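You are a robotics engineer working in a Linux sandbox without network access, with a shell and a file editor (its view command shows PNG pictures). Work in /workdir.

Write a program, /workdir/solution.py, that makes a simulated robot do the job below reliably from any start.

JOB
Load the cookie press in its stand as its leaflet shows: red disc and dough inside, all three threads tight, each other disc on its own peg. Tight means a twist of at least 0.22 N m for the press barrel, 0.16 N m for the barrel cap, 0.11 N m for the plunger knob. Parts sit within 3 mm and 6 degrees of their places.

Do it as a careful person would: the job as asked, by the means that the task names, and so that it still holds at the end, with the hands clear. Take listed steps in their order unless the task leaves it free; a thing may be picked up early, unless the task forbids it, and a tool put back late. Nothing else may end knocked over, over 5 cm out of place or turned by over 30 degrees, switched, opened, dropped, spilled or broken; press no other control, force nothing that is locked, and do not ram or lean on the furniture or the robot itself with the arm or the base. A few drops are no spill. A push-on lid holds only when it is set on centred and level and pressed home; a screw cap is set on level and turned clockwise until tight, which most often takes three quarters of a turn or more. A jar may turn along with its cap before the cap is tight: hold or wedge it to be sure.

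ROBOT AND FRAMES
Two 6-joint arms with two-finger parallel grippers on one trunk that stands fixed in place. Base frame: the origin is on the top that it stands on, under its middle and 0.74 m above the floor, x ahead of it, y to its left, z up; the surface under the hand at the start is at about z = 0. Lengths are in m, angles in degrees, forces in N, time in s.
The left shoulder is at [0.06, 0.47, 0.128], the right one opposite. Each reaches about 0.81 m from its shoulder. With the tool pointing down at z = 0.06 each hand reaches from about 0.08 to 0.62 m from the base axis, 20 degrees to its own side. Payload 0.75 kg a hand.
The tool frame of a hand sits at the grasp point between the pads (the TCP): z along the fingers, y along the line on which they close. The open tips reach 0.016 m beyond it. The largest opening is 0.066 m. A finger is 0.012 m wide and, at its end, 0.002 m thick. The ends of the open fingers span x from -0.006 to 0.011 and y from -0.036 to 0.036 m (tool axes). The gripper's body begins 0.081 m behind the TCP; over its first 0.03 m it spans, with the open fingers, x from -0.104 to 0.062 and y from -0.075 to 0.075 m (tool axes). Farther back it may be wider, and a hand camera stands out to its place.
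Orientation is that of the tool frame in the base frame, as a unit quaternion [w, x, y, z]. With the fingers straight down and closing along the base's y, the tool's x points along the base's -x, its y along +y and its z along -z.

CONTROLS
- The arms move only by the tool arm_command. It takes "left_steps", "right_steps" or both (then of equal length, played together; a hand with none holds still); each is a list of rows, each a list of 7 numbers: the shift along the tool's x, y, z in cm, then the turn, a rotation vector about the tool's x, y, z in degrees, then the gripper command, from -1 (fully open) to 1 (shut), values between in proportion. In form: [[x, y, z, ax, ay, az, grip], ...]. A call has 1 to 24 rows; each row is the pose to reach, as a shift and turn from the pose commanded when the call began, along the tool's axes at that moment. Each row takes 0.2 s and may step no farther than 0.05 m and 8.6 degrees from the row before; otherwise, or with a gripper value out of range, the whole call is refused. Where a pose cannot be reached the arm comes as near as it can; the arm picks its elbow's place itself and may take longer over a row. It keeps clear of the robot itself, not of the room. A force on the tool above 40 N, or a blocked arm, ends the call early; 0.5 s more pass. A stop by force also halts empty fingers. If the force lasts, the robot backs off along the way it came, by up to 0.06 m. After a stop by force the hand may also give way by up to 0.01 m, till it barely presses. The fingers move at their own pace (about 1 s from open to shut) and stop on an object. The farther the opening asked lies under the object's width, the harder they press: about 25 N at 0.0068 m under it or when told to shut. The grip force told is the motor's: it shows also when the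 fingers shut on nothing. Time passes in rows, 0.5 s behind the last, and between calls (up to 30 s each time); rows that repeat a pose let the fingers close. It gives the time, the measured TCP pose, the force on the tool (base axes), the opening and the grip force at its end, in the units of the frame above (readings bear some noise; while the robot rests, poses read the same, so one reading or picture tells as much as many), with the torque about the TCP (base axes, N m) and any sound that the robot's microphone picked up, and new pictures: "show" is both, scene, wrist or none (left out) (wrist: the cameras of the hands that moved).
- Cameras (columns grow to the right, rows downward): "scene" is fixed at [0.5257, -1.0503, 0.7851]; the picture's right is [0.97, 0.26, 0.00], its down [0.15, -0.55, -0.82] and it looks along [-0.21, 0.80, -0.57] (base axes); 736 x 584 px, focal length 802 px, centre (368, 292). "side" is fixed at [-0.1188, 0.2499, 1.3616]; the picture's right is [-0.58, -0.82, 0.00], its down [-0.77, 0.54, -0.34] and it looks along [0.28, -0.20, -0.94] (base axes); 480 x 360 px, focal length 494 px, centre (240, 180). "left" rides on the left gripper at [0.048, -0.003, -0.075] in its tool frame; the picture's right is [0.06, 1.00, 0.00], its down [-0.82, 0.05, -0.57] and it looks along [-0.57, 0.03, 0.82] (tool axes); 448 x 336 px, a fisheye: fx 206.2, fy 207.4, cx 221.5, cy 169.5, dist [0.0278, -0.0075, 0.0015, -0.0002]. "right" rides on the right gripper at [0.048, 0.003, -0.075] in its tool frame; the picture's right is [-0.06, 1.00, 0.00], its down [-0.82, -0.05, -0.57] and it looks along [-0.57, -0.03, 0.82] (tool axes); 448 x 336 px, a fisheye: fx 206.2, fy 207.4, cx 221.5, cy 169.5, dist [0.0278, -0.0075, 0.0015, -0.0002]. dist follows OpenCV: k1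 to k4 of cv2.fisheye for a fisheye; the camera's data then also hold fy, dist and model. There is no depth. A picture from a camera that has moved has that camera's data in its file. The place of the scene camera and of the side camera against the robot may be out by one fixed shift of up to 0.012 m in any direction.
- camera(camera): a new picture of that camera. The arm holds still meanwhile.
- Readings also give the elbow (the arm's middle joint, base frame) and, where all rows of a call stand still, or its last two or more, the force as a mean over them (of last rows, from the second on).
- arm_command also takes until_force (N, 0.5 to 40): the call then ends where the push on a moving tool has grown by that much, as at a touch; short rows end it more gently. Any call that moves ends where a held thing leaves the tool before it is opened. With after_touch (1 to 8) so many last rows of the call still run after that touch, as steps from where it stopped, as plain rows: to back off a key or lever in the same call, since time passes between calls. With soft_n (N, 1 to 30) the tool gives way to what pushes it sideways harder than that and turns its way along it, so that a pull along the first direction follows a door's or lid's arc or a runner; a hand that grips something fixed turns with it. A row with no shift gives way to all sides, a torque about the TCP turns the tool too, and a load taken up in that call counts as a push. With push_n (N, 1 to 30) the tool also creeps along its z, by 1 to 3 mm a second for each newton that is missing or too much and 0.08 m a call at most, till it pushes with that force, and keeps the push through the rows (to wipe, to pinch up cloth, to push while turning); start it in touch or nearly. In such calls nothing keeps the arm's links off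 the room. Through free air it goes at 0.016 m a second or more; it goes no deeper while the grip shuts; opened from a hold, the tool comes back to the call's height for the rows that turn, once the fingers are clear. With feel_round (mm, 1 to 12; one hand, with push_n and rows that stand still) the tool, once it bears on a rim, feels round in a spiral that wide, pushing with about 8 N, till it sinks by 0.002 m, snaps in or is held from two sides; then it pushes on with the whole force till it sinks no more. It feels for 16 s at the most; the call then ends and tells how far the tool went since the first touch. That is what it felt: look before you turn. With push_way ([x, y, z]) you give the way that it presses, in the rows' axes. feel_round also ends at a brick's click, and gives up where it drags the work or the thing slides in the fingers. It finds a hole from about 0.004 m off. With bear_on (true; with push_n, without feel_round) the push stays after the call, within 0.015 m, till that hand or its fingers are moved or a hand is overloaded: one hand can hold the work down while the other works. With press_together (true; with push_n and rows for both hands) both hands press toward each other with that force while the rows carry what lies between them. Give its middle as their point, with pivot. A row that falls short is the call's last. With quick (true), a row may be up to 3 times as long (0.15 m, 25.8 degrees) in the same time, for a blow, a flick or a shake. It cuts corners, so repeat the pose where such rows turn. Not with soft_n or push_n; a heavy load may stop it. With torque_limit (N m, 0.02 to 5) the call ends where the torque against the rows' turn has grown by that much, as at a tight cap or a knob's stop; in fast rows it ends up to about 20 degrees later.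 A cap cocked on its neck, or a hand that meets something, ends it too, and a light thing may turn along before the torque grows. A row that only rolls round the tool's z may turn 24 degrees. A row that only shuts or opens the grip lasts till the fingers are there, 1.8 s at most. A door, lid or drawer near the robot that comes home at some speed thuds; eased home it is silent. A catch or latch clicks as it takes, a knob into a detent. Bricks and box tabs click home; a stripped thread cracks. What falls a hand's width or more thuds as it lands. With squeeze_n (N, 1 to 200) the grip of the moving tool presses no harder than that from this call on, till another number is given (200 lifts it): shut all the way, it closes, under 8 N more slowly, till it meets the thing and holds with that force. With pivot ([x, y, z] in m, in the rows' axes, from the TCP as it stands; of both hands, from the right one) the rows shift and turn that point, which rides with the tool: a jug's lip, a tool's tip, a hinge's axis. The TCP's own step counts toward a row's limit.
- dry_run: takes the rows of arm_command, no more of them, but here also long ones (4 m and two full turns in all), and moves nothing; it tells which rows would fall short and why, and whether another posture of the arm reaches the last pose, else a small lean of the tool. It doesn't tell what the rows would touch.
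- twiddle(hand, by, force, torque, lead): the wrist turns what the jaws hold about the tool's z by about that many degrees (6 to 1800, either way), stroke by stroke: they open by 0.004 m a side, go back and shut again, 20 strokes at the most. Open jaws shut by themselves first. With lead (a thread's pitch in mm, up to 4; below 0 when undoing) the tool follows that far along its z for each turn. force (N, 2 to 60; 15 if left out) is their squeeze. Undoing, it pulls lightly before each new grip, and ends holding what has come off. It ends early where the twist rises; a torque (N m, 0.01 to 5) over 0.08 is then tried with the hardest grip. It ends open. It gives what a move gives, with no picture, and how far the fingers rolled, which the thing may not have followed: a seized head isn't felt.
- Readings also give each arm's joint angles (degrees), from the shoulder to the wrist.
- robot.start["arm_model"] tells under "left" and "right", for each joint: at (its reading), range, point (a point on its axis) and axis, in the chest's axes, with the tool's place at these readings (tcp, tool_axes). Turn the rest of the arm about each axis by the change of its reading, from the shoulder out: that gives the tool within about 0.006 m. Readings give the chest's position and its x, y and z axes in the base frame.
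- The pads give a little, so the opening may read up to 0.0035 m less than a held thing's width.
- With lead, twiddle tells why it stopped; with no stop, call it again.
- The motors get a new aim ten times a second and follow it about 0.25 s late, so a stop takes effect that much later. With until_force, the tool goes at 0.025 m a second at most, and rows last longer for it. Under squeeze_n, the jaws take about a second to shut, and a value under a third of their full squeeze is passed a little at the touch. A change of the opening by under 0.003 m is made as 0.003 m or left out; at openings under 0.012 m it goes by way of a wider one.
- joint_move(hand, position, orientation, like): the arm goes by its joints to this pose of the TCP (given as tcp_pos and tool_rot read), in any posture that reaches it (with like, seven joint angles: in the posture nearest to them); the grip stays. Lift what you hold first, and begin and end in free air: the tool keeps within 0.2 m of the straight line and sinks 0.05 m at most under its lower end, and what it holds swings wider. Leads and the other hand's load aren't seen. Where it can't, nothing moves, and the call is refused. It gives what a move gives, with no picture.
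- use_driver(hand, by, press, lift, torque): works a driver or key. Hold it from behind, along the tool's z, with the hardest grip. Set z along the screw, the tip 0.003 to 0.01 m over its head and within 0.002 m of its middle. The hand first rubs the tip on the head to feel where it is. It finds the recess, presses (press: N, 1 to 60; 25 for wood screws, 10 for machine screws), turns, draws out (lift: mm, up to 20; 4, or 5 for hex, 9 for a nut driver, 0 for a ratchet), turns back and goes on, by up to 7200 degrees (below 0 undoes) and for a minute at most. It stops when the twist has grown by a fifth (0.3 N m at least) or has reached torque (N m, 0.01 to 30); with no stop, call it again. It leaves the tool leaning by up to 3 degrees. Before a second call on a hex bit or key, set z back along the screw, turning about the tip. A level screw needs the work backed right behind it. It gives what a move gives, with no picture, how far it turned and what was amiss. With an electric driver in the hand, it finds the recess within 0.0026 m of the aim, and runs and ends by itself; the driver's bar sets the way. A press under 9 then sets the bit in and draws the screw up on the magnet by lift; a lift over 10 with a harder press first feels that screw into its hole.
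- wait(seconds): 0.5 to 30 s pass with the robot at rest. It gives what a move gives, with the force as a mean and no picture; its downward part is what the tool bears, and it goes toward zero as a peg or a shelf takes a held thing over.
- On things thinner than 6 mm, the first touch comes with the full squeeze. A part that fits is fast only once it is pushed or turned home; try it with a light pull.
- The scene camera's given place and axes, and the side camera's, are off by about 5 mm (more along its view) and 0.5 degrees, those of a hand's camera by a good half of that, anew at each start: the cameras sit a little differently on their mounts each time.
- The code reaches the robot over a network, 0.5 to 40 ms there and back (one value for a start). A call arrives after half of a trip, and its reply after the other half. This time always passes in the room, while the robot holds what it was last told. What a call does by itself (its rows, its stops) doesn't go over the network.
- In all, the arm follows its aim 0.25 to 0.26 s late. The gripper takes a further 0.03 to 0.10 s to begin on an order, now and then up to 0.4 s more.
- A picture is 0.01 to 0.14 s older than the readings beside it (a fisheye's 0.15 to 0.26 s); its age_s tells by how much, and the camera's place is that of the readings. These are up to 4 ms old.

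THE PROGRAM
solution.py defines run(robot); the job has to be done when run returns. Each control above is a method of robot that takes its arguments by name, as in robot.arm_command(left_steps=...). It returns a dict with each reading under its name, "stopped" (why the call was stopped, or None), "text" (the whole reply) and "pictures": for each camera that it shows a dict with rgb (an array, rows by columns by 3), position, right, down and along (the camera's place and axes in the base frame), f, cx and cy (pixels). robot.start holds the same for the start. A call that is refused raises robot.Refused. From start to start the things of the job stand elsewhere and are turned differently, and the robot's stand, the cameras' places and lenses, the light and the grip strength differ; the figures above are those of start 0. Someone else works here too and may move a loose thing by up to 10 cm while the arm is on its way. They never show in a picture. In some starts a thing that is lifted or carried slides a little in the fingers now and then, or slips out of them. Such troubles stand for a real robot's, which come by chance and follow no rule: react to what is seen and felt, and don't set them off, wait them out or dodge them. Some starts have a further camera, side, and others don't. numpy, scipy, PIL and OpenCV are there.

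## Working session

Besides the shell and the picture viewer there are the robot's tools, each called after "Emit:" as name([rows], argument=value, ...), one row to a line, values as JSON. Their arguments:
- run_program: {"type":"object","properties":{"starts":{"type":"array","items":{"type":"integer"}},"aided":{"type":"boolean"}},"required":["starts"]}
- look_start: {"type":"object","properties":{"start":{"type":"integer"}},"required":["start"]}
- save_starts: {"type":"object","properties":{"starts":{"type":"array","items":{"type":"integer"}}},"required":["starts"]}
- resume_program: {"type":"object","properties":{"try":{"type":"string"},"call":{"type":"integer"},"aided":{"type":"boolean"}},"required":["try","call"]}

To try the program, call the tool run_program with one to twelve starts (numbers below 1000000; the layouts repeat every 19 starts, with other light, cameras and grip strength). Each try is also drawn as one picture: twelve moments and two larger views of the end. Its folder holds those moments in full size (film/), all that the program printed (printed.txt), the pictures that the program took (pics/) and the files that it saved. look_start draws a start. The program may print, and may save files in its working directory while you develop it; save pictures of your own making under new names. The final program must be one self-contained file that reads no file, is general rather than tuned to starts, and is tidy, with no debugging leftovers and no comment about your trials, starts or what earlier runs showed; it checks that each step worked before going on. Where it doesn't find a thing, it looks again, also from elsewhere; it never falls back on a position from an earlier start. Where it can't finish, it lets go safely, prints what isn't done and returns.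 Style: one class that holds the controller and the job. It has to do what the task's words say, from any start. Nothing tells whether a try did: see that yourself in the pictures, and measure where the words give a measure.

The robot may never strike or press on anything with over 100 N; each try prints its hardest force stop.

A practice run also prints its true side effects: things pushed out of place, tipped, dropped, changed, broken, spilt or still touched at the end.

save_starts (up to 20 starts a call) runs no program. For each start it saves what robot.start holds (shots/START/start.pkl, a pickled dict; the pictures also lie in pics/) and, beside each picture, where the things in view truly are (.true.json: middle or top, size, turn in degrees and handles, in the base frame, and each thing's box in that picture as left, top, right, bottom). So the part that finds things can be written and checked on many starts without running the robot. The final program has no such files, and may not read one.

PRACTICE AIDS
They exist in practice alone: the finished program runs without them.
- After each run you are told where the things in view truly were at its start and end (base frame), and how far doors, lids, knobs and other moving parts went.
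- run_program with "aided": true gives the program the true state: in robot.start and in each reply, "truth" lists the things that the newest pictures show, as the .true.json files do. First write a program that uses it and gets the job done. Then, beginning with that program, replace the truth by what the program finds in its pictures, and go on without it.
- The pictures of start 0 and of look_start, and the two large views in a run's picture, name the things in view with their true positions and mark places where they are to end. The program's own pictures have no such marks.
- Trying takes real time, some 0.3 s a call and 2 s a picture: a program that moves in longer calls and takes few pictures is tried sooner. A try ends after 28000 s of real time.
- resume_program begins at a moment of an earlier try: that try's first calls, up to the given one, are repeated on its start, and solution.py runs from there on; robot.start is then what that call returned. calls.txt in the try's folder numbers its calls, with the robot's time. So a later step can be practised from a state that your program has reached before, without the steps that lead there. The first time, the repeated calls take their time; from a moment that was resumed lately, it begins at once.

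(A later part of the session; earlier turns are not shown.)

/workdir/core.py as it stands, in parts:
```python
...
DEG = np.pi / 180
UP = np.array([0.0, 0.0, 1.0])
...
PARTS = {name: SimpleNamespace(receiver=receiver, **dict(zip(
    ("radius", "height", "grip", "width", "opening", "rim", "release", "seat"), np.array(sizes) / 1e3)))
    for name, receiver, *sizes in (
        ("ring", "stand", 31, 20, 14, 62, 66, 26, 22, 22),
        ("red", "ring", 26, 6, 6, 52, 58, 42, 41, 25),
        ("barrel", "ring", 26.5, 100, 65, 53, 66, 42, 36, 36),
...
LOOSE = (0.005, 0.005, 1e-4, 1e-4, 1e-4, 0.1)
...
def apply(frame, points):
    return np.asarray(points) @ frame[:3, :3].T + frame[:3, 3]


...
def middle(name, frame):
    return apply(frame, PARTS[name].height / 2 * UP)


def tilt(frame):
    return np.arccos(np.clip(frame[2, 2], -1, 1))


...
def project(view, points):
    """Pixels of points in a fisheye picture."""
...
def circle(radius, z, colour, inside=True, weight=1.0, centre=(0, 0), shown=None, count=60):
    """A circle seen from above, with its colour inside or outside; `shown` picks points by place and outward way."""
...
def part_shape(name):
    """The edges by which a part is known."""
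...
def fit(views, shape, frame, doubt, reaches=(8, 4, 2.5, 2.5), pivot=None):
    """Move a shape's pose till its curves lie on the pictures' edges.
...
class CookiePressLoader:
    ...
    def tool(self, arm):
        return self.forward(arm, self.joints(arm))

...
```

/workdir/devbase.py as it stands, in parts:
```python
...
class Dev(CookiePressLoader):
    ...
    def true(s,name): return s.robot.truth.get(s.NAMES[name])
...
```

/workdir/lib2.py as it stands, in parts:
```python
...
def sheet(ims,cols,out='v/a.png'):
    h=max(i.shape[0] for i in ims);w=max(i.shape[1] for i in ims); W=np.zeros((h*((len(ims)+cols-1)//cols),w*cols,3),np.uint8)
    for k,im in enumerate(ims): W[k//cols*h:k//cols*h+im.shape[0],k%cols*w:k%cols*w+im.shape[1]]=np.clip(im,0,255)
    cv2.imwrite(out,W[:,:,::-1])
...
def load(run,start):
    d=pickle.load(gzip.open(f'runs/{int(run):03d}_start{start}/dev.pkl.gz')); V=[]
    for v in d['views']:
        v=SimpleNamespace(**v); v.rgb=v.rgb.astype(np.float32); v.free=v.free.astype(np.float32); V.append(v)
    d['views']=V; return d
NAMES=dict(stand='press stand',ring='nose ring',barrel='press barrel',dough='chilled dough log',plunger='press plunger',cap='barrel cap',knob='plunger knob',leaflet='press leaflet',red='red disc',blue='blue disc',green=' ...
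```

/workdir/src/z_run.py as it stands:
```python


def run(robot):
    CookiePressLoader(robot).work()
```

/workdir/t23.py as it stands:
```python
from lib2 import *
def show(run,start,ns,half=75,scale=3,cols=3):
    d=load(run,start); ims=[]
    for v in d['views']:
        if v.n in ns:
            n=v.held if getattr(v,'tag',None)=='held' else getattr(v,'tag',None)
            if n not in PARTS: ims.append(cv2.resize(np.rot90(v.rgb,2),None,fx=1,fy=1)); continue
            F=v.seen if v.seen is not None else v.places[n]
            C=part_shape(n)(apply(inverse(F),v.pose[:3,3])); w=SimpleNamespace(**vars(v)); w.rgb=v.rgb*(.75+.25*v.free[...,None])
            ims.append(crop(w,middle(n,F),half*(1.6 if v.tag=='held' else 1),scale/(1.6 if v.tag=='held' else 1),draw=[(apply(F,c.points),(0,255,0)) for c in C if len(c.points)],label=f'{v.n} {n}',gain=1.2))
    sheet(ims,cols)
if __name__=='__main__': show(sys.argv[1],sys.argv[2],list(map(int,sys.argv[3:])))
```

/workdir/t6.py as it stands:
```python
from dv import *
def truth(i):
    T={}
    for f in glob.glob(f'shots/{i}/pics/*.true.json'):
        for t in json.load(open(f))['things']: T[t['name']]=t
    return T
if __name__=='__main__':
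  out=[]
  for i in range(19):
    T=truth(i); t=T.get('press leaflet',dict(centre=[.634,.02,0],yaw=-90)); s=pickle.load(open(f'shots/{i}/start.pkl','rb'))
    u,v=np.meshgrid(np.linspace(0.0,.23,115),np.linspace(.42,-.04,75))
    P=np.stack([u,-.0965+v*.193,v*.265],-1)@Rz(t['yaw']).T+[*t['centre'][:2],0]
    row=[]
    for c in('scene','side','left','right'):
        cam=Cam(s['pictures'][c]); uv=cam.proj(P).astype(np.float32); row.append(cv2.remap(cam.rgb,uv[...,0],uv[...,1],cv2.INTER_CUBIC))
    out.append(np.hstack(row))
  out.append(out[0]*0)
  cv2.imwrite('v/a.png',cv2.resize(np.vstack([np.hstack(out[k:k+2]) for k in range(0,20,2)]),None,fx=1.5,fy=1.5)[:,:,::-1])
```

```bash
cd /workdir && awk '/checkpoint red/{f=1} f{print}' runs/055_start8/log.txt | cut -c1-170 | head -24; echo; grep -n "survey" runs/055_start16/log.txt | cut -c1-200 | head; awk '/checkpoint red/{f=1} f{print}' runs/055_start16/log.txt | cut -c1-200 | head -60; python3 t23.py 55 8 242 254
```

```text
== checkpoint red call 233 t=291.5
 plan barrel 0.26 right lean 75
   [242] sight barrel 0.64/84 0.63/84 err None tilt None
 plan barrel 0.26 right lean 75
   [254] sight barrel 0.62/84 0.61/84 err None tilt None
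 plan barrel 0.26 right lean 75
   [267] sight barrel 0.64/84 0.62/84 err None tilt None
 plan barrel 0.26 right lean 75
   [279] sight barrel 0.62/84 0.61/84 err None tilt None
 plan barrel 0.26 right lean 75
   [291] sight barrel 0.63/84 0.62/84 err None tilt None
Trying again: the barrel part could not be picked up.
 plan barrel 0.26 right lean 75
   [306] sight barrel 0.62/84 0.63/84 err None tilt None
 plan barrel 0.26 right lean 75
   [318] sight barrel 0.62/84 0.58/84 err None tilt None
 plan barrel 0.26 right lean 75
   [330] sight barrel 0.62/84 0.60/84 err None tilt None
 plan barrel 0.26 right lean 75
   [345] sight barrel 0.54/84 0.62/84 err None tilt None
 plan barrel 0.26 right lean 75
   [357] sight barrel 0.61/84 0.60/84 err None tilt None
Trying again: the barrel part could not be picked up.
 plan barrel 0.26 right lean 75

2: survey missing ['barrel'] ring:2 red:4 dough:4 plunger:10 cap:2 knob:2 blue:4 green:5 yellow:3
3:== checkpoint survey call 106 t=104.4
31: survey missing ['barrel'] ring:5 red:4 dough:4 plunger:12 cap:2 knob:2 blue:3 green:6 yellow:4
32: survey missing ['barrel'] ring:5 red:4 dough:7 plunger:7 cap:2 knob:2 blue:4 green:4 yellow:4
33: survey missing [] ring:5 red:4 dough:4 plunger:7 cap:3 knob:3 blue:3 green:5 yellow:4 barrel:5
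== checkpoint red call 204 t=240.0
 survey missing ['barrel'] ring:5 red:4 dough:4 plunger:12 cap:2 knob:2 blue:3 green:6 yellow:4
 survey missing ['barrel'] ring:5 red:4 dough:7 plunger:7 cap:2 knob:2 blue:4 green:4 yellow:4
 survey missing [] ring:5 red:4 dough:4 plunger:7 cap:3 knob:3 blue:3 green:5 yellow:4 barrel:5
 plan barrel 0.4 left lean 75
   [334] sight barrel 1.00/84 1.00/84 err [4.1 2.5 0.5] tilt 90.0
   [337] sight barrel 1.00/84 1.00/84 err [4.  2.6 0.5] tilt 90.0
   [343] held barrel 1.00/84 0.95/76 change [0.2 0.6 0.2] 0.5 err [4.3 2.3 0.7] foot 100.3 tilt 90.7 90 F [-0.5, 0.1, -1.8]
   [348] stand True 0.84/69 err [-2.6  0.7  0.9] -1.1
   [348] sight ring 0.40/157 0.42/156 err None tilt None
Trying again: the ring part is not in its place.
 plan barrel 0.42 left lean 75
   [362] sight barrel 1.00/84 1.00/84 err [1.1 2.3 0.4] tilt 90.0
   [365] sight barrel 1.00/81 1.00/81 err [1.  2.1 0.3] tilt 90.0
   [371] held barrel 1.00/81 1.00/76 change [-0.1  0.5  0.8] 0.4 err [ 0.9  2.1 -0.1] foot 98.2 tilt 90.3 90 F [-0.2, -0.2, -1.9]
   [376] stand True 0.92/52 err [-1.5  0.6  0.4] -1.1
   [376] sight ring 0.41/158 0.39/156 err None tilt None
Trying again: the ring part is not in its place.
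 plan barrel 0.41 left lean 75
   [390] sight barrel 1.00/84 1.00/84 err [0.9 1.6 0.4] tilt 90.0
   [393] sight barrel 1.00/84 1.00/84 err [0.9 1.6 0.3] tilt 90.0
   [400] held barrel 1.00/84 0.96/76 change [1.  0.5 1.4] 0.5 err [ 0.6  2.2 -1. ] foot 99.4 tilt 90.4 90 F [0.4, -0.1, -2.4]
   [405] stand True 0.85/54 err [-1.4  0.5  0.1] -1.0
   [405] sight ring 0.41/158 0.41/157 err None tilt None
Trying again: the ring part is not in its place.
 plan barrel 0.41 left lean 75
   [421] sight barrel 1.00/84 1.00/84 err [0.8 1.5 0.4] tilt 90.0
   [424] sight barrel 1.00/83 1.00/83 err [0.7 1.4 0.2] tilt 90.0
   [430] held barrel 1.00/83 1.00/76 change [0.1 0.5 1. ] 0.2 err [ 0.3  1.2 -0.6] foot 98.5 tilt 90.1 90 F [-0.4, -0.3, -1.8]
   [435] stand True 0.88/52 err [-1.1  0.7  0.3] -1.0
   [435] sight ring 0.43/158 0.41/158 err None tilt None
Trying again: the ring part is not in its place.
 plan barrel 0.41 left lean 75
   [450] sight barrel 1.00/84 1.00/84 err [0.3 1.6 0.4] tilt 90.0
   [453] sight barrel 1.00/84 1.00/84 err [0.4 1.7 0.2] tilt 90.0
   [461] held barrel 1.00/84 0.97/73 change [-0.3  0.8  0.9] 0.4 err [ 1.2  2.  -0.7] foot 98.0 tilt 90.9 90 F [-0.1, -0.5, -2.2]
   [466] stand True 0.81/56 err [-1.2  0.7  0.2] -1.1
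   [466] sight ring 0.42/158 0.40/158 err None tilt None
Trying again: the ring part is not in its place.
 plan barrel 0.41 left lean 75
   [480] sight barrel 1.00/84 1.00/84 err [0.3 1.5 0.4] tilt 90.0
   [484] sight barrel 1.00/84 1.00/84 err [0.4 1.8 0.2] tilt 90.0
   [488 arm_command t=624.0] stopped in row 6 (left hand): the held thing left the tool; the commanded pose is now the measured one
Trying again: the barrel part slipped from the fingers.
 plan barrel 0.41 left lean 75
   [502] sight barrel 1.00/84 1.00/84 err [0.7 1.6 0.4] tilt 90.0
   [505] sight barrel 1.00/84 1.00/84 err [0.6 1.5 0.3] tilt 90.0
   [511] held barrel 1.00/84 1.00/76 change [-0.1  0.3  0.7] 0.2 err [ 0.8  1.9 -0. ] foot 99.5 tilt 90.6 90 F [-0.6, -0.3, -1.2]
   [516] stand True 0.77/68 err [-2.   0.6  0.5] -1.0
   [516] sight ring 0.41/158 0.40/157 err None tilt None
Trying again: the ring part is not in its place.
 plan barrel 0.41 left lean 75
   [530] sight barrel 1.00/84 1.00/84 err [1.1 1.8 0.4] tilt 90.0
   [533] sight barrel 1.00/84 1.00/84 err [0.7 1.9 0.3] tilt 90.0
   [540 arm_command t=693.3] stopped in row 9 (left hand): the held thing left the tool; the commanded pose is now the measured one
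Giving up: the barrel part slipped from the fingers.
Not done: place the barrel part, place the dough part, place the plunger part, place the cap part, place the knob part, place the blue part, place the green part, place the yellow part, tighten the ba
  TRUTH ring [-2.6  2.3] z21 t9 y152 | red [-2.6  2.3] z24 t9 y-31
```

View /workdir/v/a.png

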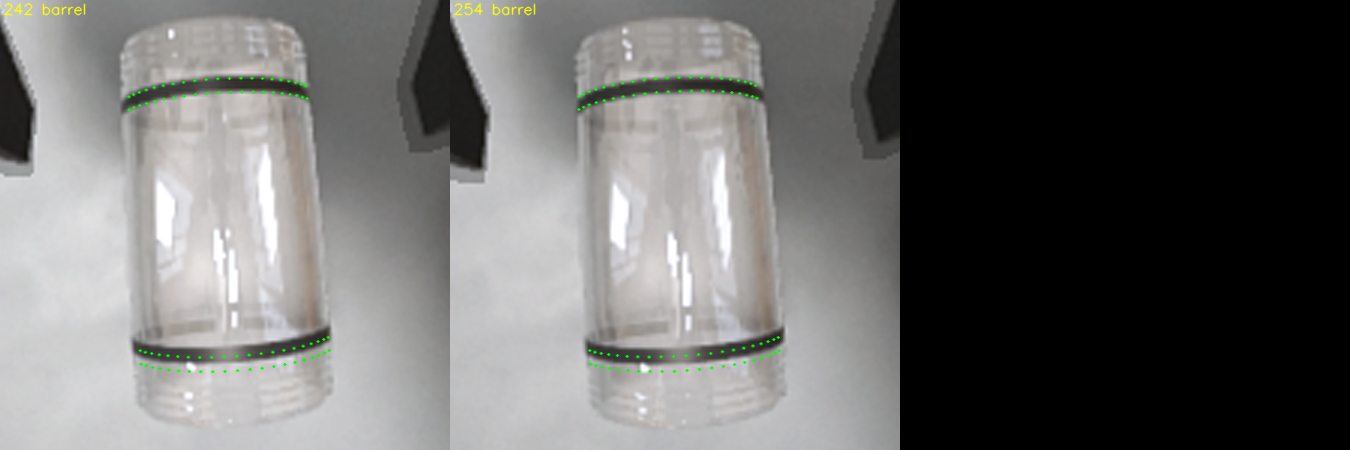

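```bash
cd /workdir && cat > t51.py <<'E'
from lib2 import *
for run,s in((55,8),(55,16),(55,6),(55,11),(54,7),(54,9),(54,8)):
    d=load(run,s); k=0; print('==',run,s,[((a.offsets/DEG).round(1),(a.mount*[1e3,1e3,1e3,57.3,57.3,57.3]).round(1)) for a in d['arms']] if s==8 else '')
    for v in d['views']:
        n=getattr(v,'tag',None)
        if n=='barrel' and v.held is None and tilt(v.places[n])>1:
            F=v.places[n]; t=v.truth[NAMES[n]]
            r=[max((fit([v],part_shape(n),F,dd,re) for re in((5,2.5,2.5),(14,8,4,2.5,2.5))),key=lambda e:e.support) for dd in(LOOSE,(.005,.005,.005,1e-4,1e-4,.1))]
            print(v.n,v.arm,t['centre'],t['yaw'],t['size'],t['foot_top_z'],'tool',v.tool[:3,3].round(3),*(f"{x.share:.2f} {((middle(n,x.pose)-t['centre'])*1e3).round(1)}" for x in r)); k+=1
            if k>2: break
E
python3 t51.py
```

```text
== 55 8 [(array([-0.1,  0.3,  0. ,  0.8,  1.5, -0.1]), array([-0.8, -0.4, -0.8, -0.1, -0.2, -0.1])), (array([-0.9,  0.1, -0.6,  2.7,  2. ,  0.7]), array([-0.6,  1.5, -1.2,  0.3,  0.5,  0.3]))]
242 right [0.207, 0.002, 0.026] 57.0 [0.053, 0.053, 0.1] [0.0, 0.053] tool [0.21 0.02 0.11] 0.64 [-5.2  3.9  0.4] 1.00 [-3.4  2.2 -3.5]
254 right [0.207, 0.002, 0.026] 57.0 [0.053, 0.053, 0.1] [0.0, 0.053] tool [0.21 0.02 0.11] 0.62 [-5.2  3.7  0.4] 1.00 [-3.4  1.9 -3.6]
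267 right [0.207, 0.002, 0.026] 57.0 [0.053, 0.053, 0.1] [0.0, 0.053] tool [0.21 0.02 0.11] 0.64 [-6.   4.2  0.4] 1.00 [-3.7  2.  -3.7]
== 55 16 
334 left [0.095, 0.29, 0.026] -85.0 [0.053, 0.053, 0.1] [0.0, 0.053] tool [0.1  0.27 0.11] 1.00 [4.1 2.5 0.5] 1.00 [4.1 2.5 0.4]
337 left [0.095, 0.29, 0.026] -85.0 [0.053, 0.053, 0.1] [0.0, 0.053] tool [0.1  0.27 0.07] 1.00 [4.  2.6 0.5] 1.00 [4.  2.6 0.5]
362 left [0.132, 0.058, 0.026] 1.0 [0.053, 0.053, 0.1] [-0.004, 0.057] tool [0.13 0.04 0.11] 1.00 [1.1 2.3 0.4] 1.00 [ 1.1  2.2 -0.4]
== 55 6 
216 left [0.222, 0.378, 0.026] -125.0 [0.053, 0.053, 0.1] [0.0, 0.053] tool [0.24 0.4  0.11] 1.00 [3.1 0.8 0.4] 1.00 [ 3.1  0.8 -0.6]
219 left [0.222, 0.378, 0.026] -125.0 [0.053, 0.053, 0.1] [0.0, 0.053] tool [0.24 0.4  0.07] 1.00 [3.  0.7 0.2] 1.00 [ 3.1  0.7 -0.5]
335 right [0.186, 0.062, 0.026] 89.0 [0.053, 0.053, 0.1] [-0.003, 0.056] tool [0.17 0.06 0.11] 1.00 [ 4.6 -0.5  0.5] 1.00 [ 4.6 -0.5  0.2]
== 55 11 
222 left [0.58, 0.308, 0.026] -4.0 [0.053, 0.053, 0.1] [0.0, 0.053] tool [0.56 0.31 0.11] 1.00 [0.3 2.3 0.4] 1.00 [ 0.3  2.3 -0.3]
225 left [0.58, 0.308, 0.026] -4.0 [0.053, 0.053, 0.1] [0.0, 0.053] tool [0.56 0.31 0.07] 1.00 [0.2 2.2 0.4] 1.00 [0.2 2.2 0.2]
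278 left [0.314, 0.177, 0.026] -1.0 [0.053, 0.053, 0.1] [-0.003, 0.056] tool [0.31 0.16 0.11] 1.00 [0.2 2.4 0.4] 1.00 [ 0.3  2.4 -0.3]
== 54 7 
217 left [0.137, -0.009, 0.026] -109.0 [0.053, 0.053, 0.1] [0.0, 0.053] tool [ 0.13 -0.03  0.11] 1.00 [-0.7  3.5  0.6] 1.00 [-0.8  3.6  1.8]
220 left [0.137, -0.009, 0.026] -109.0 [0.053, 0.053, 0.1] [0.0, 0.053] tool [ 0.13 -0.03  0.07] 1.00 [-1.2  3.7  0.8] 1.00 [-1.1  3.7  1.6]
== 54 9 
367 left [0.126, 0.003, 0.026] 122.0 [0.053, 0.053, 0.1] [0.0, 0.053] tool [ 0.14 -0.01  0.11] 1.00 [ 3.8 -0.4  0.3] 1.00 [ 4.  -0.3 -1.4]
371 left [0.126, 0.003, 0.026] 122.0 [0.053, 0.053, 0.1] [0.0, 0.053] tool [ 0.14 -0.01  0.07] 1.00 [ 4.2 -0.2  0.1] 1.00 [ 4.2 -0.2 -1.2]
421 left [0.304, 0.114, 0.026] -136.0 [0.053, 0.053, 0.1] [-0.005, 0.057] tool [0.32 0.1  0.11] 1.00 [3.3 0.1 0.4] 1.00 [ 3.3  0.  -0.4]
== 54 8 [(array([-0. ,  0.3,  0. ,  0.8,  1.5, -0.1]), array([-0.9, -0.4, -0.6, -0.1, -0.2, -0.1])), (array([-0.9,  0.1, -0.5,  2.7,  1.9,  0.6]), array([-0.4,  1.6, -1.1,  0.3,  0.4,  0.3]))]
```

```bash
cd /workdir && cat > t52.py <<'E'
from lib2 import *
rows={}
for run,s in((55,8),(55,16),(55,6),(55,11),(54,7),(54,9),(53,0),(47,0),(48,0),(49,0),(50,0)):
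    V=load(run,s)['views']
    for v,h in zip(V,V[1:]):
        n=h.held
        if n and v.held is None:
            F=v.places[n]; t=v.truth[NAMES[n]]
            r=[max((fit([v],part_shape(n),F,dd,re) for re in((5,2.5,2.5),(14,8,4,2.5,2.5))),key=lambda e:e.support) for dd in(LOOSE,(.005,.005,.003,1e-4,1e-4,.1))]
            seen=getattr(h,'seen',None); ch='' if seen is None else ((seen-h.tool@h.grasp)[:3,3]*1e3).round(1)
            if seen is not None: ch=round(((apply(seen,PARTS[n].grip*UP)-apply(h.tool@h.grasp,PARTS[n].grip*UP))*1e3)[2],1)
            rows.setdefault(n,[]).append(f"{run}.{s}:{(r[1].pose-r[0].pose)[2,3]*1e3:.1f}/{ch}")
    del V
for n,r in rows.items(): print(n,' '.join(r[:16]))
E
python3 t52.py
```

```text
ring 55.8:-0.9/-1.7 55.16:0.5/0.2 55.6:1.0/-0.8 55.11:-1.9/-1.8 54.7:1.0/0.0 54.9:-0.7/-1.4 47.0:1.0/-0.4
red 55.8:-0.2/0.5 55.16:-1.9/-0.6 55.6:-1.0/-0.2 55.11:-0.6/-0.1 54.7:-0.9/-0.4 54.9:-0.8/-0.0 47.0:-0.9/-0.1
barrel 55.16:0.0/-0.2 55.16:-0.5/-0.8 55.16:-0.5/-1.1 55.16:-0.7/-1.0 55.16:-0.7/-1.0 55.16:-0.4/-0.7 55.6:-0.7/-0.6 55.6:-0.1/-0.2 55.11:-0.1/0.1 55.11:-0.3/-0.5 54.7:0.8/0.7 54.9:-1.3/-1.2 54.9:-0.4/-0.2 47.0:-0.1/0.0 49.0:-0.2/-0.3 50.0:-0.3/-0.2
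dough 55.6:-0.9/0.1 55.6:-0.9/-0.7 55.11:-0.5/-0.3 54.7:-0.5/0.3 54.9:-0.1/0.7 50.0:0.4/0.0
plunger 55.6:-1.4/-0.4 55.11:-1.6/0.4 54.7:-4.9/-1.7 54.9:-1.6/0.0 50.0:-3.1/1.1
cap 55.6:-1.0/-0.9 55.11:-1.2/-0.9 54.9:-0.3/0.6 54.9:-0.5/-0.2 54.9:-0.6/-0.4 54.9:-0.4/-0.3 54.9:-0.4/0.2 54.9:-0.6/-0.2 54.9:-0.7/-0.2 50.0:-1.3/-1.0
knob 55.6:0.1/0.7 55.11:-0.5/-0.2 54.9:-1.3/0.5 53.0:-0.5/0.2 50.0:-0.5/-0.7 50.0:-0.4/0.7
blue 54.9:-0.4/-0.4 53.0:-0.9/-0.8
green 54.9:-0.6/0.1 53.0:-0.7/-0.3
yellow 54.9:-1.1/0.2 53.0:-0.8/-0.3
```

```bash
cd /workdir && cat > t53.py <<'E'
from lib2 import *
V=load(55,8)['views']
for v in V:
    if 160<v.n<270:
        print(v.n,v.arm,getattr(v,'tag',''),v.held,(v.read/DEG).round(0),v.tool[:3,3].round(3),round(180-tilt(v.tool)/DEG))
v=[v for v in V if v.n==242][0]; print(v.truth['press barrel'], v.truth['press stand'])
sheet([np.rot90(v.rgb,2) for v in V if v.n in(242,246,247,248)],2)
E
python3 t53.py
```

```text
164 left  ring [-46.  59.  21.  -4.  70.   5.] [ 0.53 -0.02  0.11] 29
170 left held ring [-57.  51.  49.   7.  38. -10.] [ 0.45 -0.1   0.06] 41
179 left held ring [-57.  53.  50.   7.  35. -11.] [ 0.45 -0.11  0.04] 41
184 left ring None [-55.  47.  44.  -1.  57.   0.] [ 0.43 -0.07  0.11] 30
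195 right red None [ 47.  -0. 122.  -3.  57.  16.] [ 0.28 -0.24  0.07] 0
198 right red None [ 46.   3. 125.  -3.  50.  15.] [ 0.28 -0.25  0.04] 0
204 right held red [ 46.  -1. 122.  -3.  58.  15.] [ 0.28 -0.25  0.08] 0
209 right ring red [53. 51. 32. -3. 95.  6.] [ 0.41 -0.02  0.11] 0
215 right held red [43. 39. 62. -2. 76. -3.] [ 0.46 -0.11  0.07] 2
227 right held red [43. 41. 61. -2. 75. -4.] [ 0.46 -0.1   0.06] 2
232 right red None [ 43.  12. 104.  -3.  33.  -0.] [ 0.43 -0.14  0.11] 30
242 right barrel None [ 72.  49.  38.   1. 106.  15.] [0.21 0.02 0.11] 15
244 right  None [ 72.  49.  38.   1. 107.  15.] [0.21 0.02 0.11] 15
248 right  None [74. 21. 65. -3. 93. -1.] [ 0.19 -0.03  0.21] 0
254 right barrel None [ 72.  49.  38.   1. 106.  14.] [0.21 0.02 0.11] 15
256 right  None [ 72.  49.  38.   1. 106.  14.] [0.21 0.02 0.11] 15
260 right  None [74. 21. 65. -3. 93. -1.] [ 0.19 -0.03  0.21] 0
267 right barrel None [ 72.  49.  38.   1. 106.  14.] [0.21 0.02 0.11] 15
269 right  None [ 72.  49.  38.   1. 106.  14.] [0.21 0.02 0.11] 15
{'name': 'press barrel', 'centre': [0.207, 0.002, 0.026], 'size': [0.053, 0.053, 0.1], 'yaw': 57.0, 'tilt': 90, 'foot_top_z': [0.0, 0.053]} {'name': 'press stand', 'centre': [0.393, -0.107, 0.028], 'size': [0.23, 0.13, 0.055], 'yaw': 174.0, 'tilt': 0, 'foot_top_z': [0.0, 0.055]}
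```

```bash
cd /workdir && cat t43.py; cat > t54.py <<'E'
from lib2 import *
import json
V=[v for v in load(55,16)['views'] if 78<v.n<=106]; P=np.array([.095,.29,.026]); print([v.n for v in V])
ims=[]
for v in V:
    im=(v.rgb*(.7+.3*v.free[...,None])).astype(np.uint8).copy(); p=project(v,P); cv2.circle(im,(int(p[0]),int(p[1])),22,(0,255,0),1); im=np.rot90(im,2).copy(); cv2.putText(im,f'{v.n} {v.arm}',(3,14),0,.5,(255,255,0),1); ims.append(im)
sheet(ims[-12:],4)
for s in range(19):
    T=json.load(open(f'shots/{s}/pics/000_scene.true.json'))['things']
    print(s,[(t['name'].split()[-1],t['centre'][:2]) for t in T if t['centre'][0]<.14 and abs(t['centre'][1])>.15])
E
python3 t54.py
```

```text
from lib2 import *
import time
def survey_views(run,start):
    d=load(run,start); V=[v for v in d['views'] if not getattr(v,'places',None)]
    return d,V[-12:]
if __name__=='__main__':
  for a in sys.argv[1:]:
    run,start=a.split('.'); d,V=survey_views(run,start); c=CookiePressLoader.__new__(CookiePressLoader); c.places={}; c.placed=[]; c.lost=set(); T=V[-1].truth; t0=time.time()
    guesses = likely_poses(V, leaflet_shape, pose(), np.arange(-14, 15, 2) * DEG, LEAFLET_AREA, 0.004)
    c.leaflet = max([fit(V, leaflet_shape, g, (0.01, 0.02, 1e-4, 1e-4, 1e-4, 0.05)) for _, g in guesses], key=lambda e: e.support).pose
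    out=[]
    for n in PARTS:
        ok=c.spot(V,n); e=(middle(n,c.places[n])-T[NAMES[n]]['centre'])*1e3 if ok else None
        out.append(f'{n}:'+(f'{length(e[:2]):.0f}/{e[2]:.0f}' if ok else 'MISSING')+f'({c.merit:.2f})')
    print(a,' '.join(out),f'{time.time()-t0:.0f}s',flush=True)
[80, 83, 86, 91, 94, 97, 100, 103, 106]
0 []
1 []
2 []
3 []
4 [('knob', [0.108, 0.221])]
5 []
6 [('disc', [0.088, -0.23])]
7 []
8 []
9 []
10 [('disc', [0.115, -0.25])]
11 []
12 []
13 []
14 []
15 [('disc', [0.02, -0.279]), ('disc', [0.091, -0.297]), ('log', [0.116, 0.228])]
16 [('disc', [0.124, -0.266]), ('barrel', [0.095, 0.29])]
17 []
18 [('barrel', [0.045, 0.183])]
```

View /workdir/v/a.png

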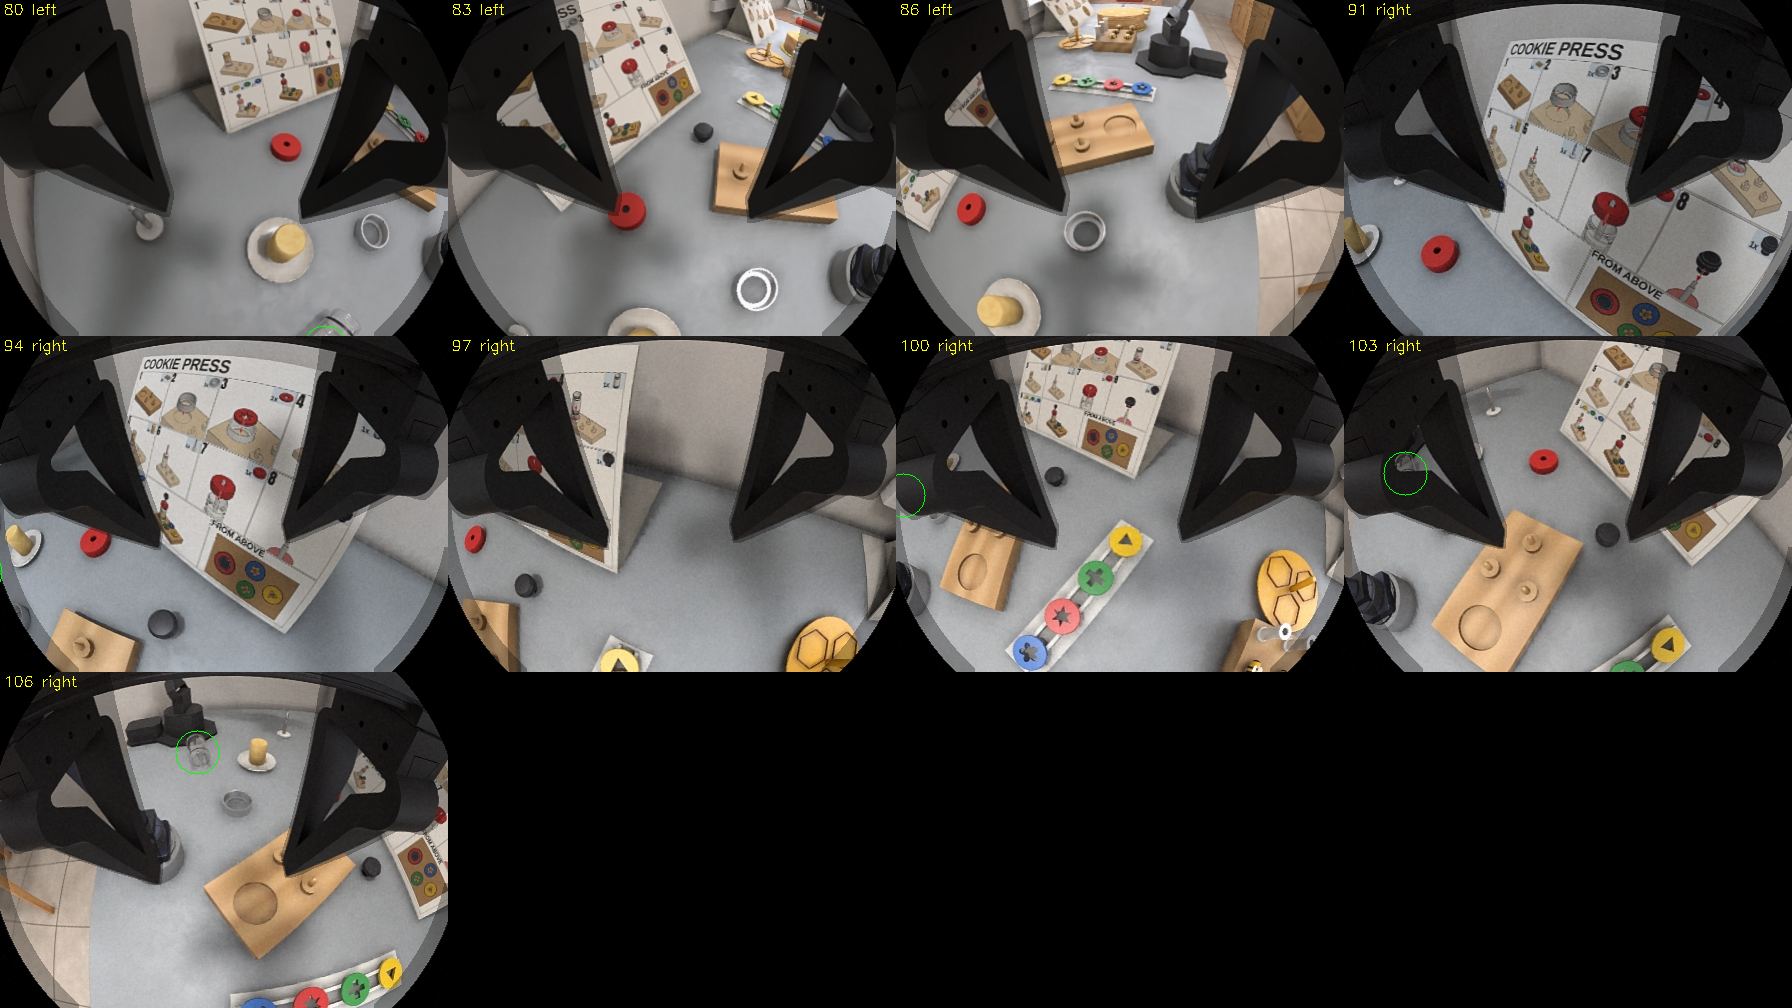

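```bash
cd /workdir && cat t22.py | head -40; cat ed.py
```

```text
from lib2 import *
from t6 import truth
import time
def make(i):
    T=truth(i); st=pickle.load(open(f'shots/{i}/start.pkl','rb'))
    c=CookiePressLoader(SimpleNamespace(start=st))
    t=T['press stand']; c.stand=on_table(*t['centre'][:2],t['yaw']*DEG)
    t=T.get('press leaflet',dict(centre=[.634,.02,0],yaw=-90)); c.leaflet=on_table(t['centre'][0],t['centre'][1],(t['yaw']+90)*DEG)@on_table(-0.0965,0)
    for n in PARTS:
        t=T.get(NAMES[n])
        if t is None: print('no',n); t=dict(centre=[.25,-.27,.016],yaw=0,tilt=0)
        R=turn_z(t['yaw']*DEG)@turn_y(t['tilt']*DEG) if t['tilt']>45 else turn_z(t['yaw']*DEG)
        c.places[n]=pose(np.array(t['centre'])-R[:,2]*PARTS[n].height/2,R)
    return c
if __name__=='__main__':
  for i in map(int,sys.argv[1:]) if sys.argv[1:] else range(19):
    c=make(i); out=[]; t0=time.time()
    for n in PARTS:
        ps=[c.choose_grasp(n,c.places[n])]
        if n=='barrel':
            c.barrel_end_known=True; ps=[c.choose_grasp(n,F) for F in (c.places[n],c.places[n]@END_FOR_END)]
        for p in ps: out.append(f'{n[:4]} '+('XXX' if np.isinf(p.cost) else f'{p.arm.name[0]}{np.arctan2(-p.grasp[0,2],-p.grasp[2,2])/DEG:.0f}:{p.cost:.1f}'))
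        c.places[n]=c.home(n,PARTS[n].seat); c.placed.append(n)
        if n in THREADS:
            try: p=c.choose_screwing(n); out.append(f'[{p.arm.name[0]}{180-tilt(c.forward(p.arm,p.q))/DEG:.0f} {p.stroke/DEG:.0f} h{180-tilt(p.hold.tool)/DEG:.0f} {p.cost:.1f}]')
            except Trouble as e: out.append('[XXX]')
            c.places[n]=c.home(n,THREADS[n].seat)
    print(i,' '.join(out),f'{time.time()-t0:.0f}s',flush=True)
def edit(p,*pairs):
    p='/workdir/'+p; s=open(p).read()
    for a,b in pairs:
        if isinstance(a,tuple):
            i=s.index(a[0]); j=s.index(a[1],i) if a[1] else len(s); s=s[:i]+b+s[j:]
        else:
            assert a in s,(p,a); s=s.replace(a,b)
    open(p,'w').write(s)
```

```bash
cd /workdir && wc -l src/* && cat src/a_head.py && cat build.py
```

```text
  200 src/a_head.py
  278 src/b_vision.py
   51 src/b_vision2.py
  356 src/c_motion.py
  144 src/d_see.py
  178 src/d_see2.py
   24 src/e_hands.py
  270 src/e_hands2.py
  146 src/f_screw.py
   59 src/g_job.py
    4 src/z_run.py
 1710 total
"""Load the cookie press as its leaflet shows.

The leaflet's order is: nose ring into the stand, red disc into the ring, barrel, dough,
plunger, cap, knob, and last the blue, green and yellow discs onto their pegs.

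The arms' readings are some degrees off, so each arm first calibrates itself on the stand,
whose shape is known. Parts are then found and measured with the hand cameras. Lengths are
in metres and angles in radians; poses are 4 x 4 matrices in the base frame.
"""
from contextlib import suppress
from itertools import product
from types import SimpleNamespace

import cv2
import numpy as np
from scipy.optimize import least_squares
from scipy.spatial.transform import Rotation

DEG = np.pi / 180
UP = np.array([0.0, 0.0, 1.0])

# The arm: its six joints among the seven that are read, and its gripper.
JOINTS = [0, 1, 3, 4, 5, 6]
OPENING = 0.066
PAD = np.array([0.004, 0, 0.010])
TURNING_PAD = np.array([0.001, 0, 0.010])
CAMERA = np.array([0.048, 0, -0.075])
LEAST_BEND = 9 * DEG
# How far each joint rests from its aim after a falling and after a rising move: with no load,
# and for each metre of the lever on which the arm's weight acts.
BARE_LAG = np.array([[0.2, 0.2, 0.55, 0.2, 0.3, 0.25], [-0.2, -0.28, -0.03, -0.25, -0.18, -0.25]]) * DEG
LOAD_LAG = np.array([[0, 4.3, 1.7, 3.5, 3.8, 0], [0, 1.5, 0, 3.5, 0.4, 0]]) * DEG
# Spheres (x, y, z, radius) in the tool frame; a finger's y counts from its pad.
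FINGER_SPHERES = np.array([[4, 2, 10, 4], [2, 7, -8, 9], [0, 13, -28, 16], [8, 17, -50, 20], [-14, 17, -55, 18]]) / 1e3
BODY_SPHERES = np.array([[-6, y, -98, 28] for y in (-50, -25, 0, 25, 50)] + [
    [49, 0, -78, 15], [-85, 0, -112, 31], [-48, 0, -125, 25], [0, 0, -145, 40], [0, 0, -195, 40]]) / 1e3
FINGER_OUTLINE = np.array([[9, 0, 15], [-1, 0, 15], [-27, 7, -52], [-32, 8, -75], [-32, 90, -80], [20, 90, -80],
                           [25, 32, -57], [27, 26, -44], [19.5, 25, -37.5]]) / 1e3
MAST_SPHERES = np.array([[0, 0, 20, 55], [0, 0, 70, 45]] + [[-0.3 * z, 0, 90 + z, 28] for z in range(20, 420, 30)]) / 1e3

# The stand, with x from its well to its end peg.
STAND_HALF = np.array([0.115, 0.065])
STAND_TOP = 0.026
WELL_X, WELL_RADIUS, WELL_FLOOR = -0.068, 0.032, 0.022
BOSS_RADIUS, BOSS_TOP, PEG_TOP = 0.014, 0.0365, 0.055
PEGS = {"blue": (0.012, 0.032), "green": (0.012, -0.032), "yellow": (0.076, 0.0)}

# The parts, in the leaflet's order. A part's frame sits in the middle of its foot, with z along
# its axis. The pads take it at `grip`, where it is `width` wide, and part to `opening` to let go.
# Over the table, its foot meets what receives it at `rim`, is let go at `release` and rests at `seat`.
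PARTS = {name: SimpleNamespace(receiver=receiver, **dict(zip(
    ("radius", "height", "grip", "width", "opening", "rim", "release", "seat"), np.array(sizes) / 1e3)))
    for name, receiver, *sizes in (
        ("ring", "stand", 31, 20, 14, 62, 66, 26, 22, 22),
        ("red", "ring", 26, 6, 6, 52, 58, 42, 41, 25),
        ("barrel", "ring", 26.5, 100, 65, 53, 66, 42, 36, 36),
        ("dough", "barrel", 21.5, 60, 52, 41, 56, 131, 91, 31),
        ("plunger", "barrel", 23, 90, 68, 12, 40, 131, 91, 91),
        ("cap", "barrel", 31, 17, 9, 62, 66, 131, 124, 124),
        ("knob", "plunger", 20, 31, 21, 40, 56, 181, 177, 177),
        ("blue", "stand", 26, 6, 5, 52, 58, 55, 38, 38),
        ("green", "stand", 26, 6, 5, 52, 58, 55, 38, 38),
        ("yellow", "stand", 26, 6, 5, 52, 58, 55, 38, 38))}
# The turned parts' outlines, as radius and height in mm from foot to top.
PROFILES = {
    "dough": [(18, 0), (21.2, 2.5), (21.3, 57.5), (18, 60)],
    "plunger": [(23, 0), (23, 7), (5.8, 7.5), (5.8, 75.5), (3.6, 77.5), (3.6, 88.5), (2.6, 89.6)],
    "cap": [(30.4, 0), (30.4, 16), (29.6, 17)],
    "knob": [(10.4, 0), (10.5, 9), (18.4, 14), (19.9, 24), (15.8, 29.8)],
    **{name: [(25.2, 0), (25.9, 1), (25.9, 5), (25.2, 6)] for name in ("red", *PEGS)}}
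SAUCER_FLOOR, DRAINER_TOP = 0.004, 0.013
DOUGH_SQUEEZE = 4
# The cap's foot is at this height when its hole meets the tip of the plunger's rod.
ROD_ENTRY = 0.167

# While one hand turns a part by `grip` till its wrist reads `torque`, which allows for the joints'
# friction, the other keeps `base` from turning along, at `height`. Tight, the part rests at `seat`.
THREADS = {
    "barrel": SimpleNamespace(grip=0.085, turns=1.5, seat=0.031, torque=0.33, base="ring", height=0.038, leans=(45, 55, 65)),
    "cap": SimpleNamespace(grip=0.009, turns=1.5, seat=0.119, torque=0.26, base="barrel", height=0.085, leans=(70, 78, 85)),
    "knob": SimpleNamespace(grip=0.021, turns=6.0, seat=0.170, torque=0.17, base="plunger", height=0.148, leans=(85, -85))}

# How far a first guess may be off, as three shifts and three turns: for a thing that lies loose, one
# that sits in the stand, one just put there that is upright or cocked, and one between the pads (tool axes).
LOOSE = (0.005, 0.005, 1e-4, 1e-4, 1e-4, 0.1)
SEATED = (0.003, 0.003, 0.0007, 0.01, 0.01, 1e-4)
UPRIGHT = (0.001, 0.001, 0.004, 0.005, 0.005, 1e-4)
COCKED = (0.001, 0.001, 0.004, 0.06, 0.06, 1e-4)
GRIPPED = (0.002, 0.0005, 0.002, 0.01, 0.08, 0.01)

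# The leaflet leans away from the robot; its frame sits in the middle of its foot.
LEAFLET_HALF_WIDTH, LEAFLET_DEPTH, LEAFLET_HEIGHT = 0.21, 0.193, 0.265

# The parts of the table on which things are looked for: least and greatest x and y.
TABLE = np.array([[-0.04, -0.46], [0.66, 0.52]])
LEAFLET_AREA = np.array([[0.33, -0.22], [0.65, 0.22]])
# How far ahead and to either side the arms may go.
ROOM = (0.73, 0.59)


class Trouble(Exception):
    """A step did not go as planned."""


# ---------------------------------------------------------------- geometry

def pose(position=(0, 0, 0), rotation=None):
    result = np.eye(4)
    result[:3, 3] = position
    if rotation is not None:
        result[:3, :3] = rotation
    return result


def turn(vector):
    """Rotation matrix of a rotation vector."""
    return cv2.Rodrigues(np.asarray(vector, float))[0]


def turn_y(angle):
    c, s = np.cos(angle), np.sin(angle)
    return np.array([[c, 0, s], [0, 1, 0], [-s, 0, c]])


def turn_z(angle):
    c, s = np.cos(angle), np.sin(angle)
    return np.array([[c, -s, 0], [s, c, 0], [0, 0, 1]])


def nudge(x):
    """Pose of a shift x[:3] and a rotation vector x[3:]."""
    return pose(x[:3], turn(x[3:]))


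def as_nudge(frame):
    return np.r_[frame[:3, 3], Rotation.from_matrix(frame[:3, :3]).as_rotvec()]


def inverse(frame):
    return pose(-frame[:3, :3].T @ frame[:3, 3], frame[:3, :3].T)


def apply(frame, points):
    return np.asarray(points) @ frame[:3, :3].T + frame[:3, 3]


def shifted(frame, shift):
    return pose(frame[:3, 3] + shift, frame[:3, :3])


def heading(vector):
    return np.arctan2(vector[1], vector[0])


def length(vector):
    return np.linalg.norm(vector, axis=-1)


def wrapped(angle):
    return (angle + np.pi) % (2 * np.pi) - np.pi


def pointing(yaw, pitch=0.0):
    """Tool axes with the fingers down, leaning by `pitch` toward the heading `yaw`."""
    return turn_z(yaw) @ turn_y(np.pi - pitch)


def grasp_frame(height, lean, pad=PAD):
    """A part's frame in the tool frame, when the pads hold it at `height` and lean from its axis."""
    axes = pointing(0, lean)
    return inverse(pose(height * UP - axes @ pad, axes))


def on_table(x, y, yaw=0.0, z=0.0):
    return pose((x, y, z), turn_z(yaw))


def about(point, vector):
    """The motion that turns everything about a point by a rotation vector."""
    return pose(point, turn(vector)) @ pose(-point)


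def middle(name, frame):
    return apply(frame, PARTS[name].height / 2 * UP)


def tilt(frame):
    return np.arccos(np.clip(frame[2, 2], -1, 1))


END_FOR_END = pose(PARTS["barrel"].height * UP, turn_y(np.pi))


def resting_poses(name):
    """The ways in which a loose part may rest over the origin, each with the headings that differ."""
    part = PARTS[name]
    if name == "barrel":
        return [(pose((-part.height / 2, 0, part.radius), turn_y(np.pi / 2)), np.arange(0, 180, 7.5) * DEG)]
    heights = (SAUCER_FLOOR, 0) if name == "dough" else (DRAINER_TOP, 0) if name == "red" or name in PEGS else (0,)
    return [(pose(z * UP), (0,)) for z in heights]
import sys,glob
parts=sorted(glob.glob('src/[a-y]_*.py'))
s=''.join(open(p).read() for p in parts)
open('core.py','w').write(s)
if len(sys.argv)>1: s+='\n'+open('devbase.py').read()+''.join('\n'+open(f).read() for f in sys.argv[1:])
else: s+=open('src/z_run.py').read()
open('solution.py','w').write(s)
```

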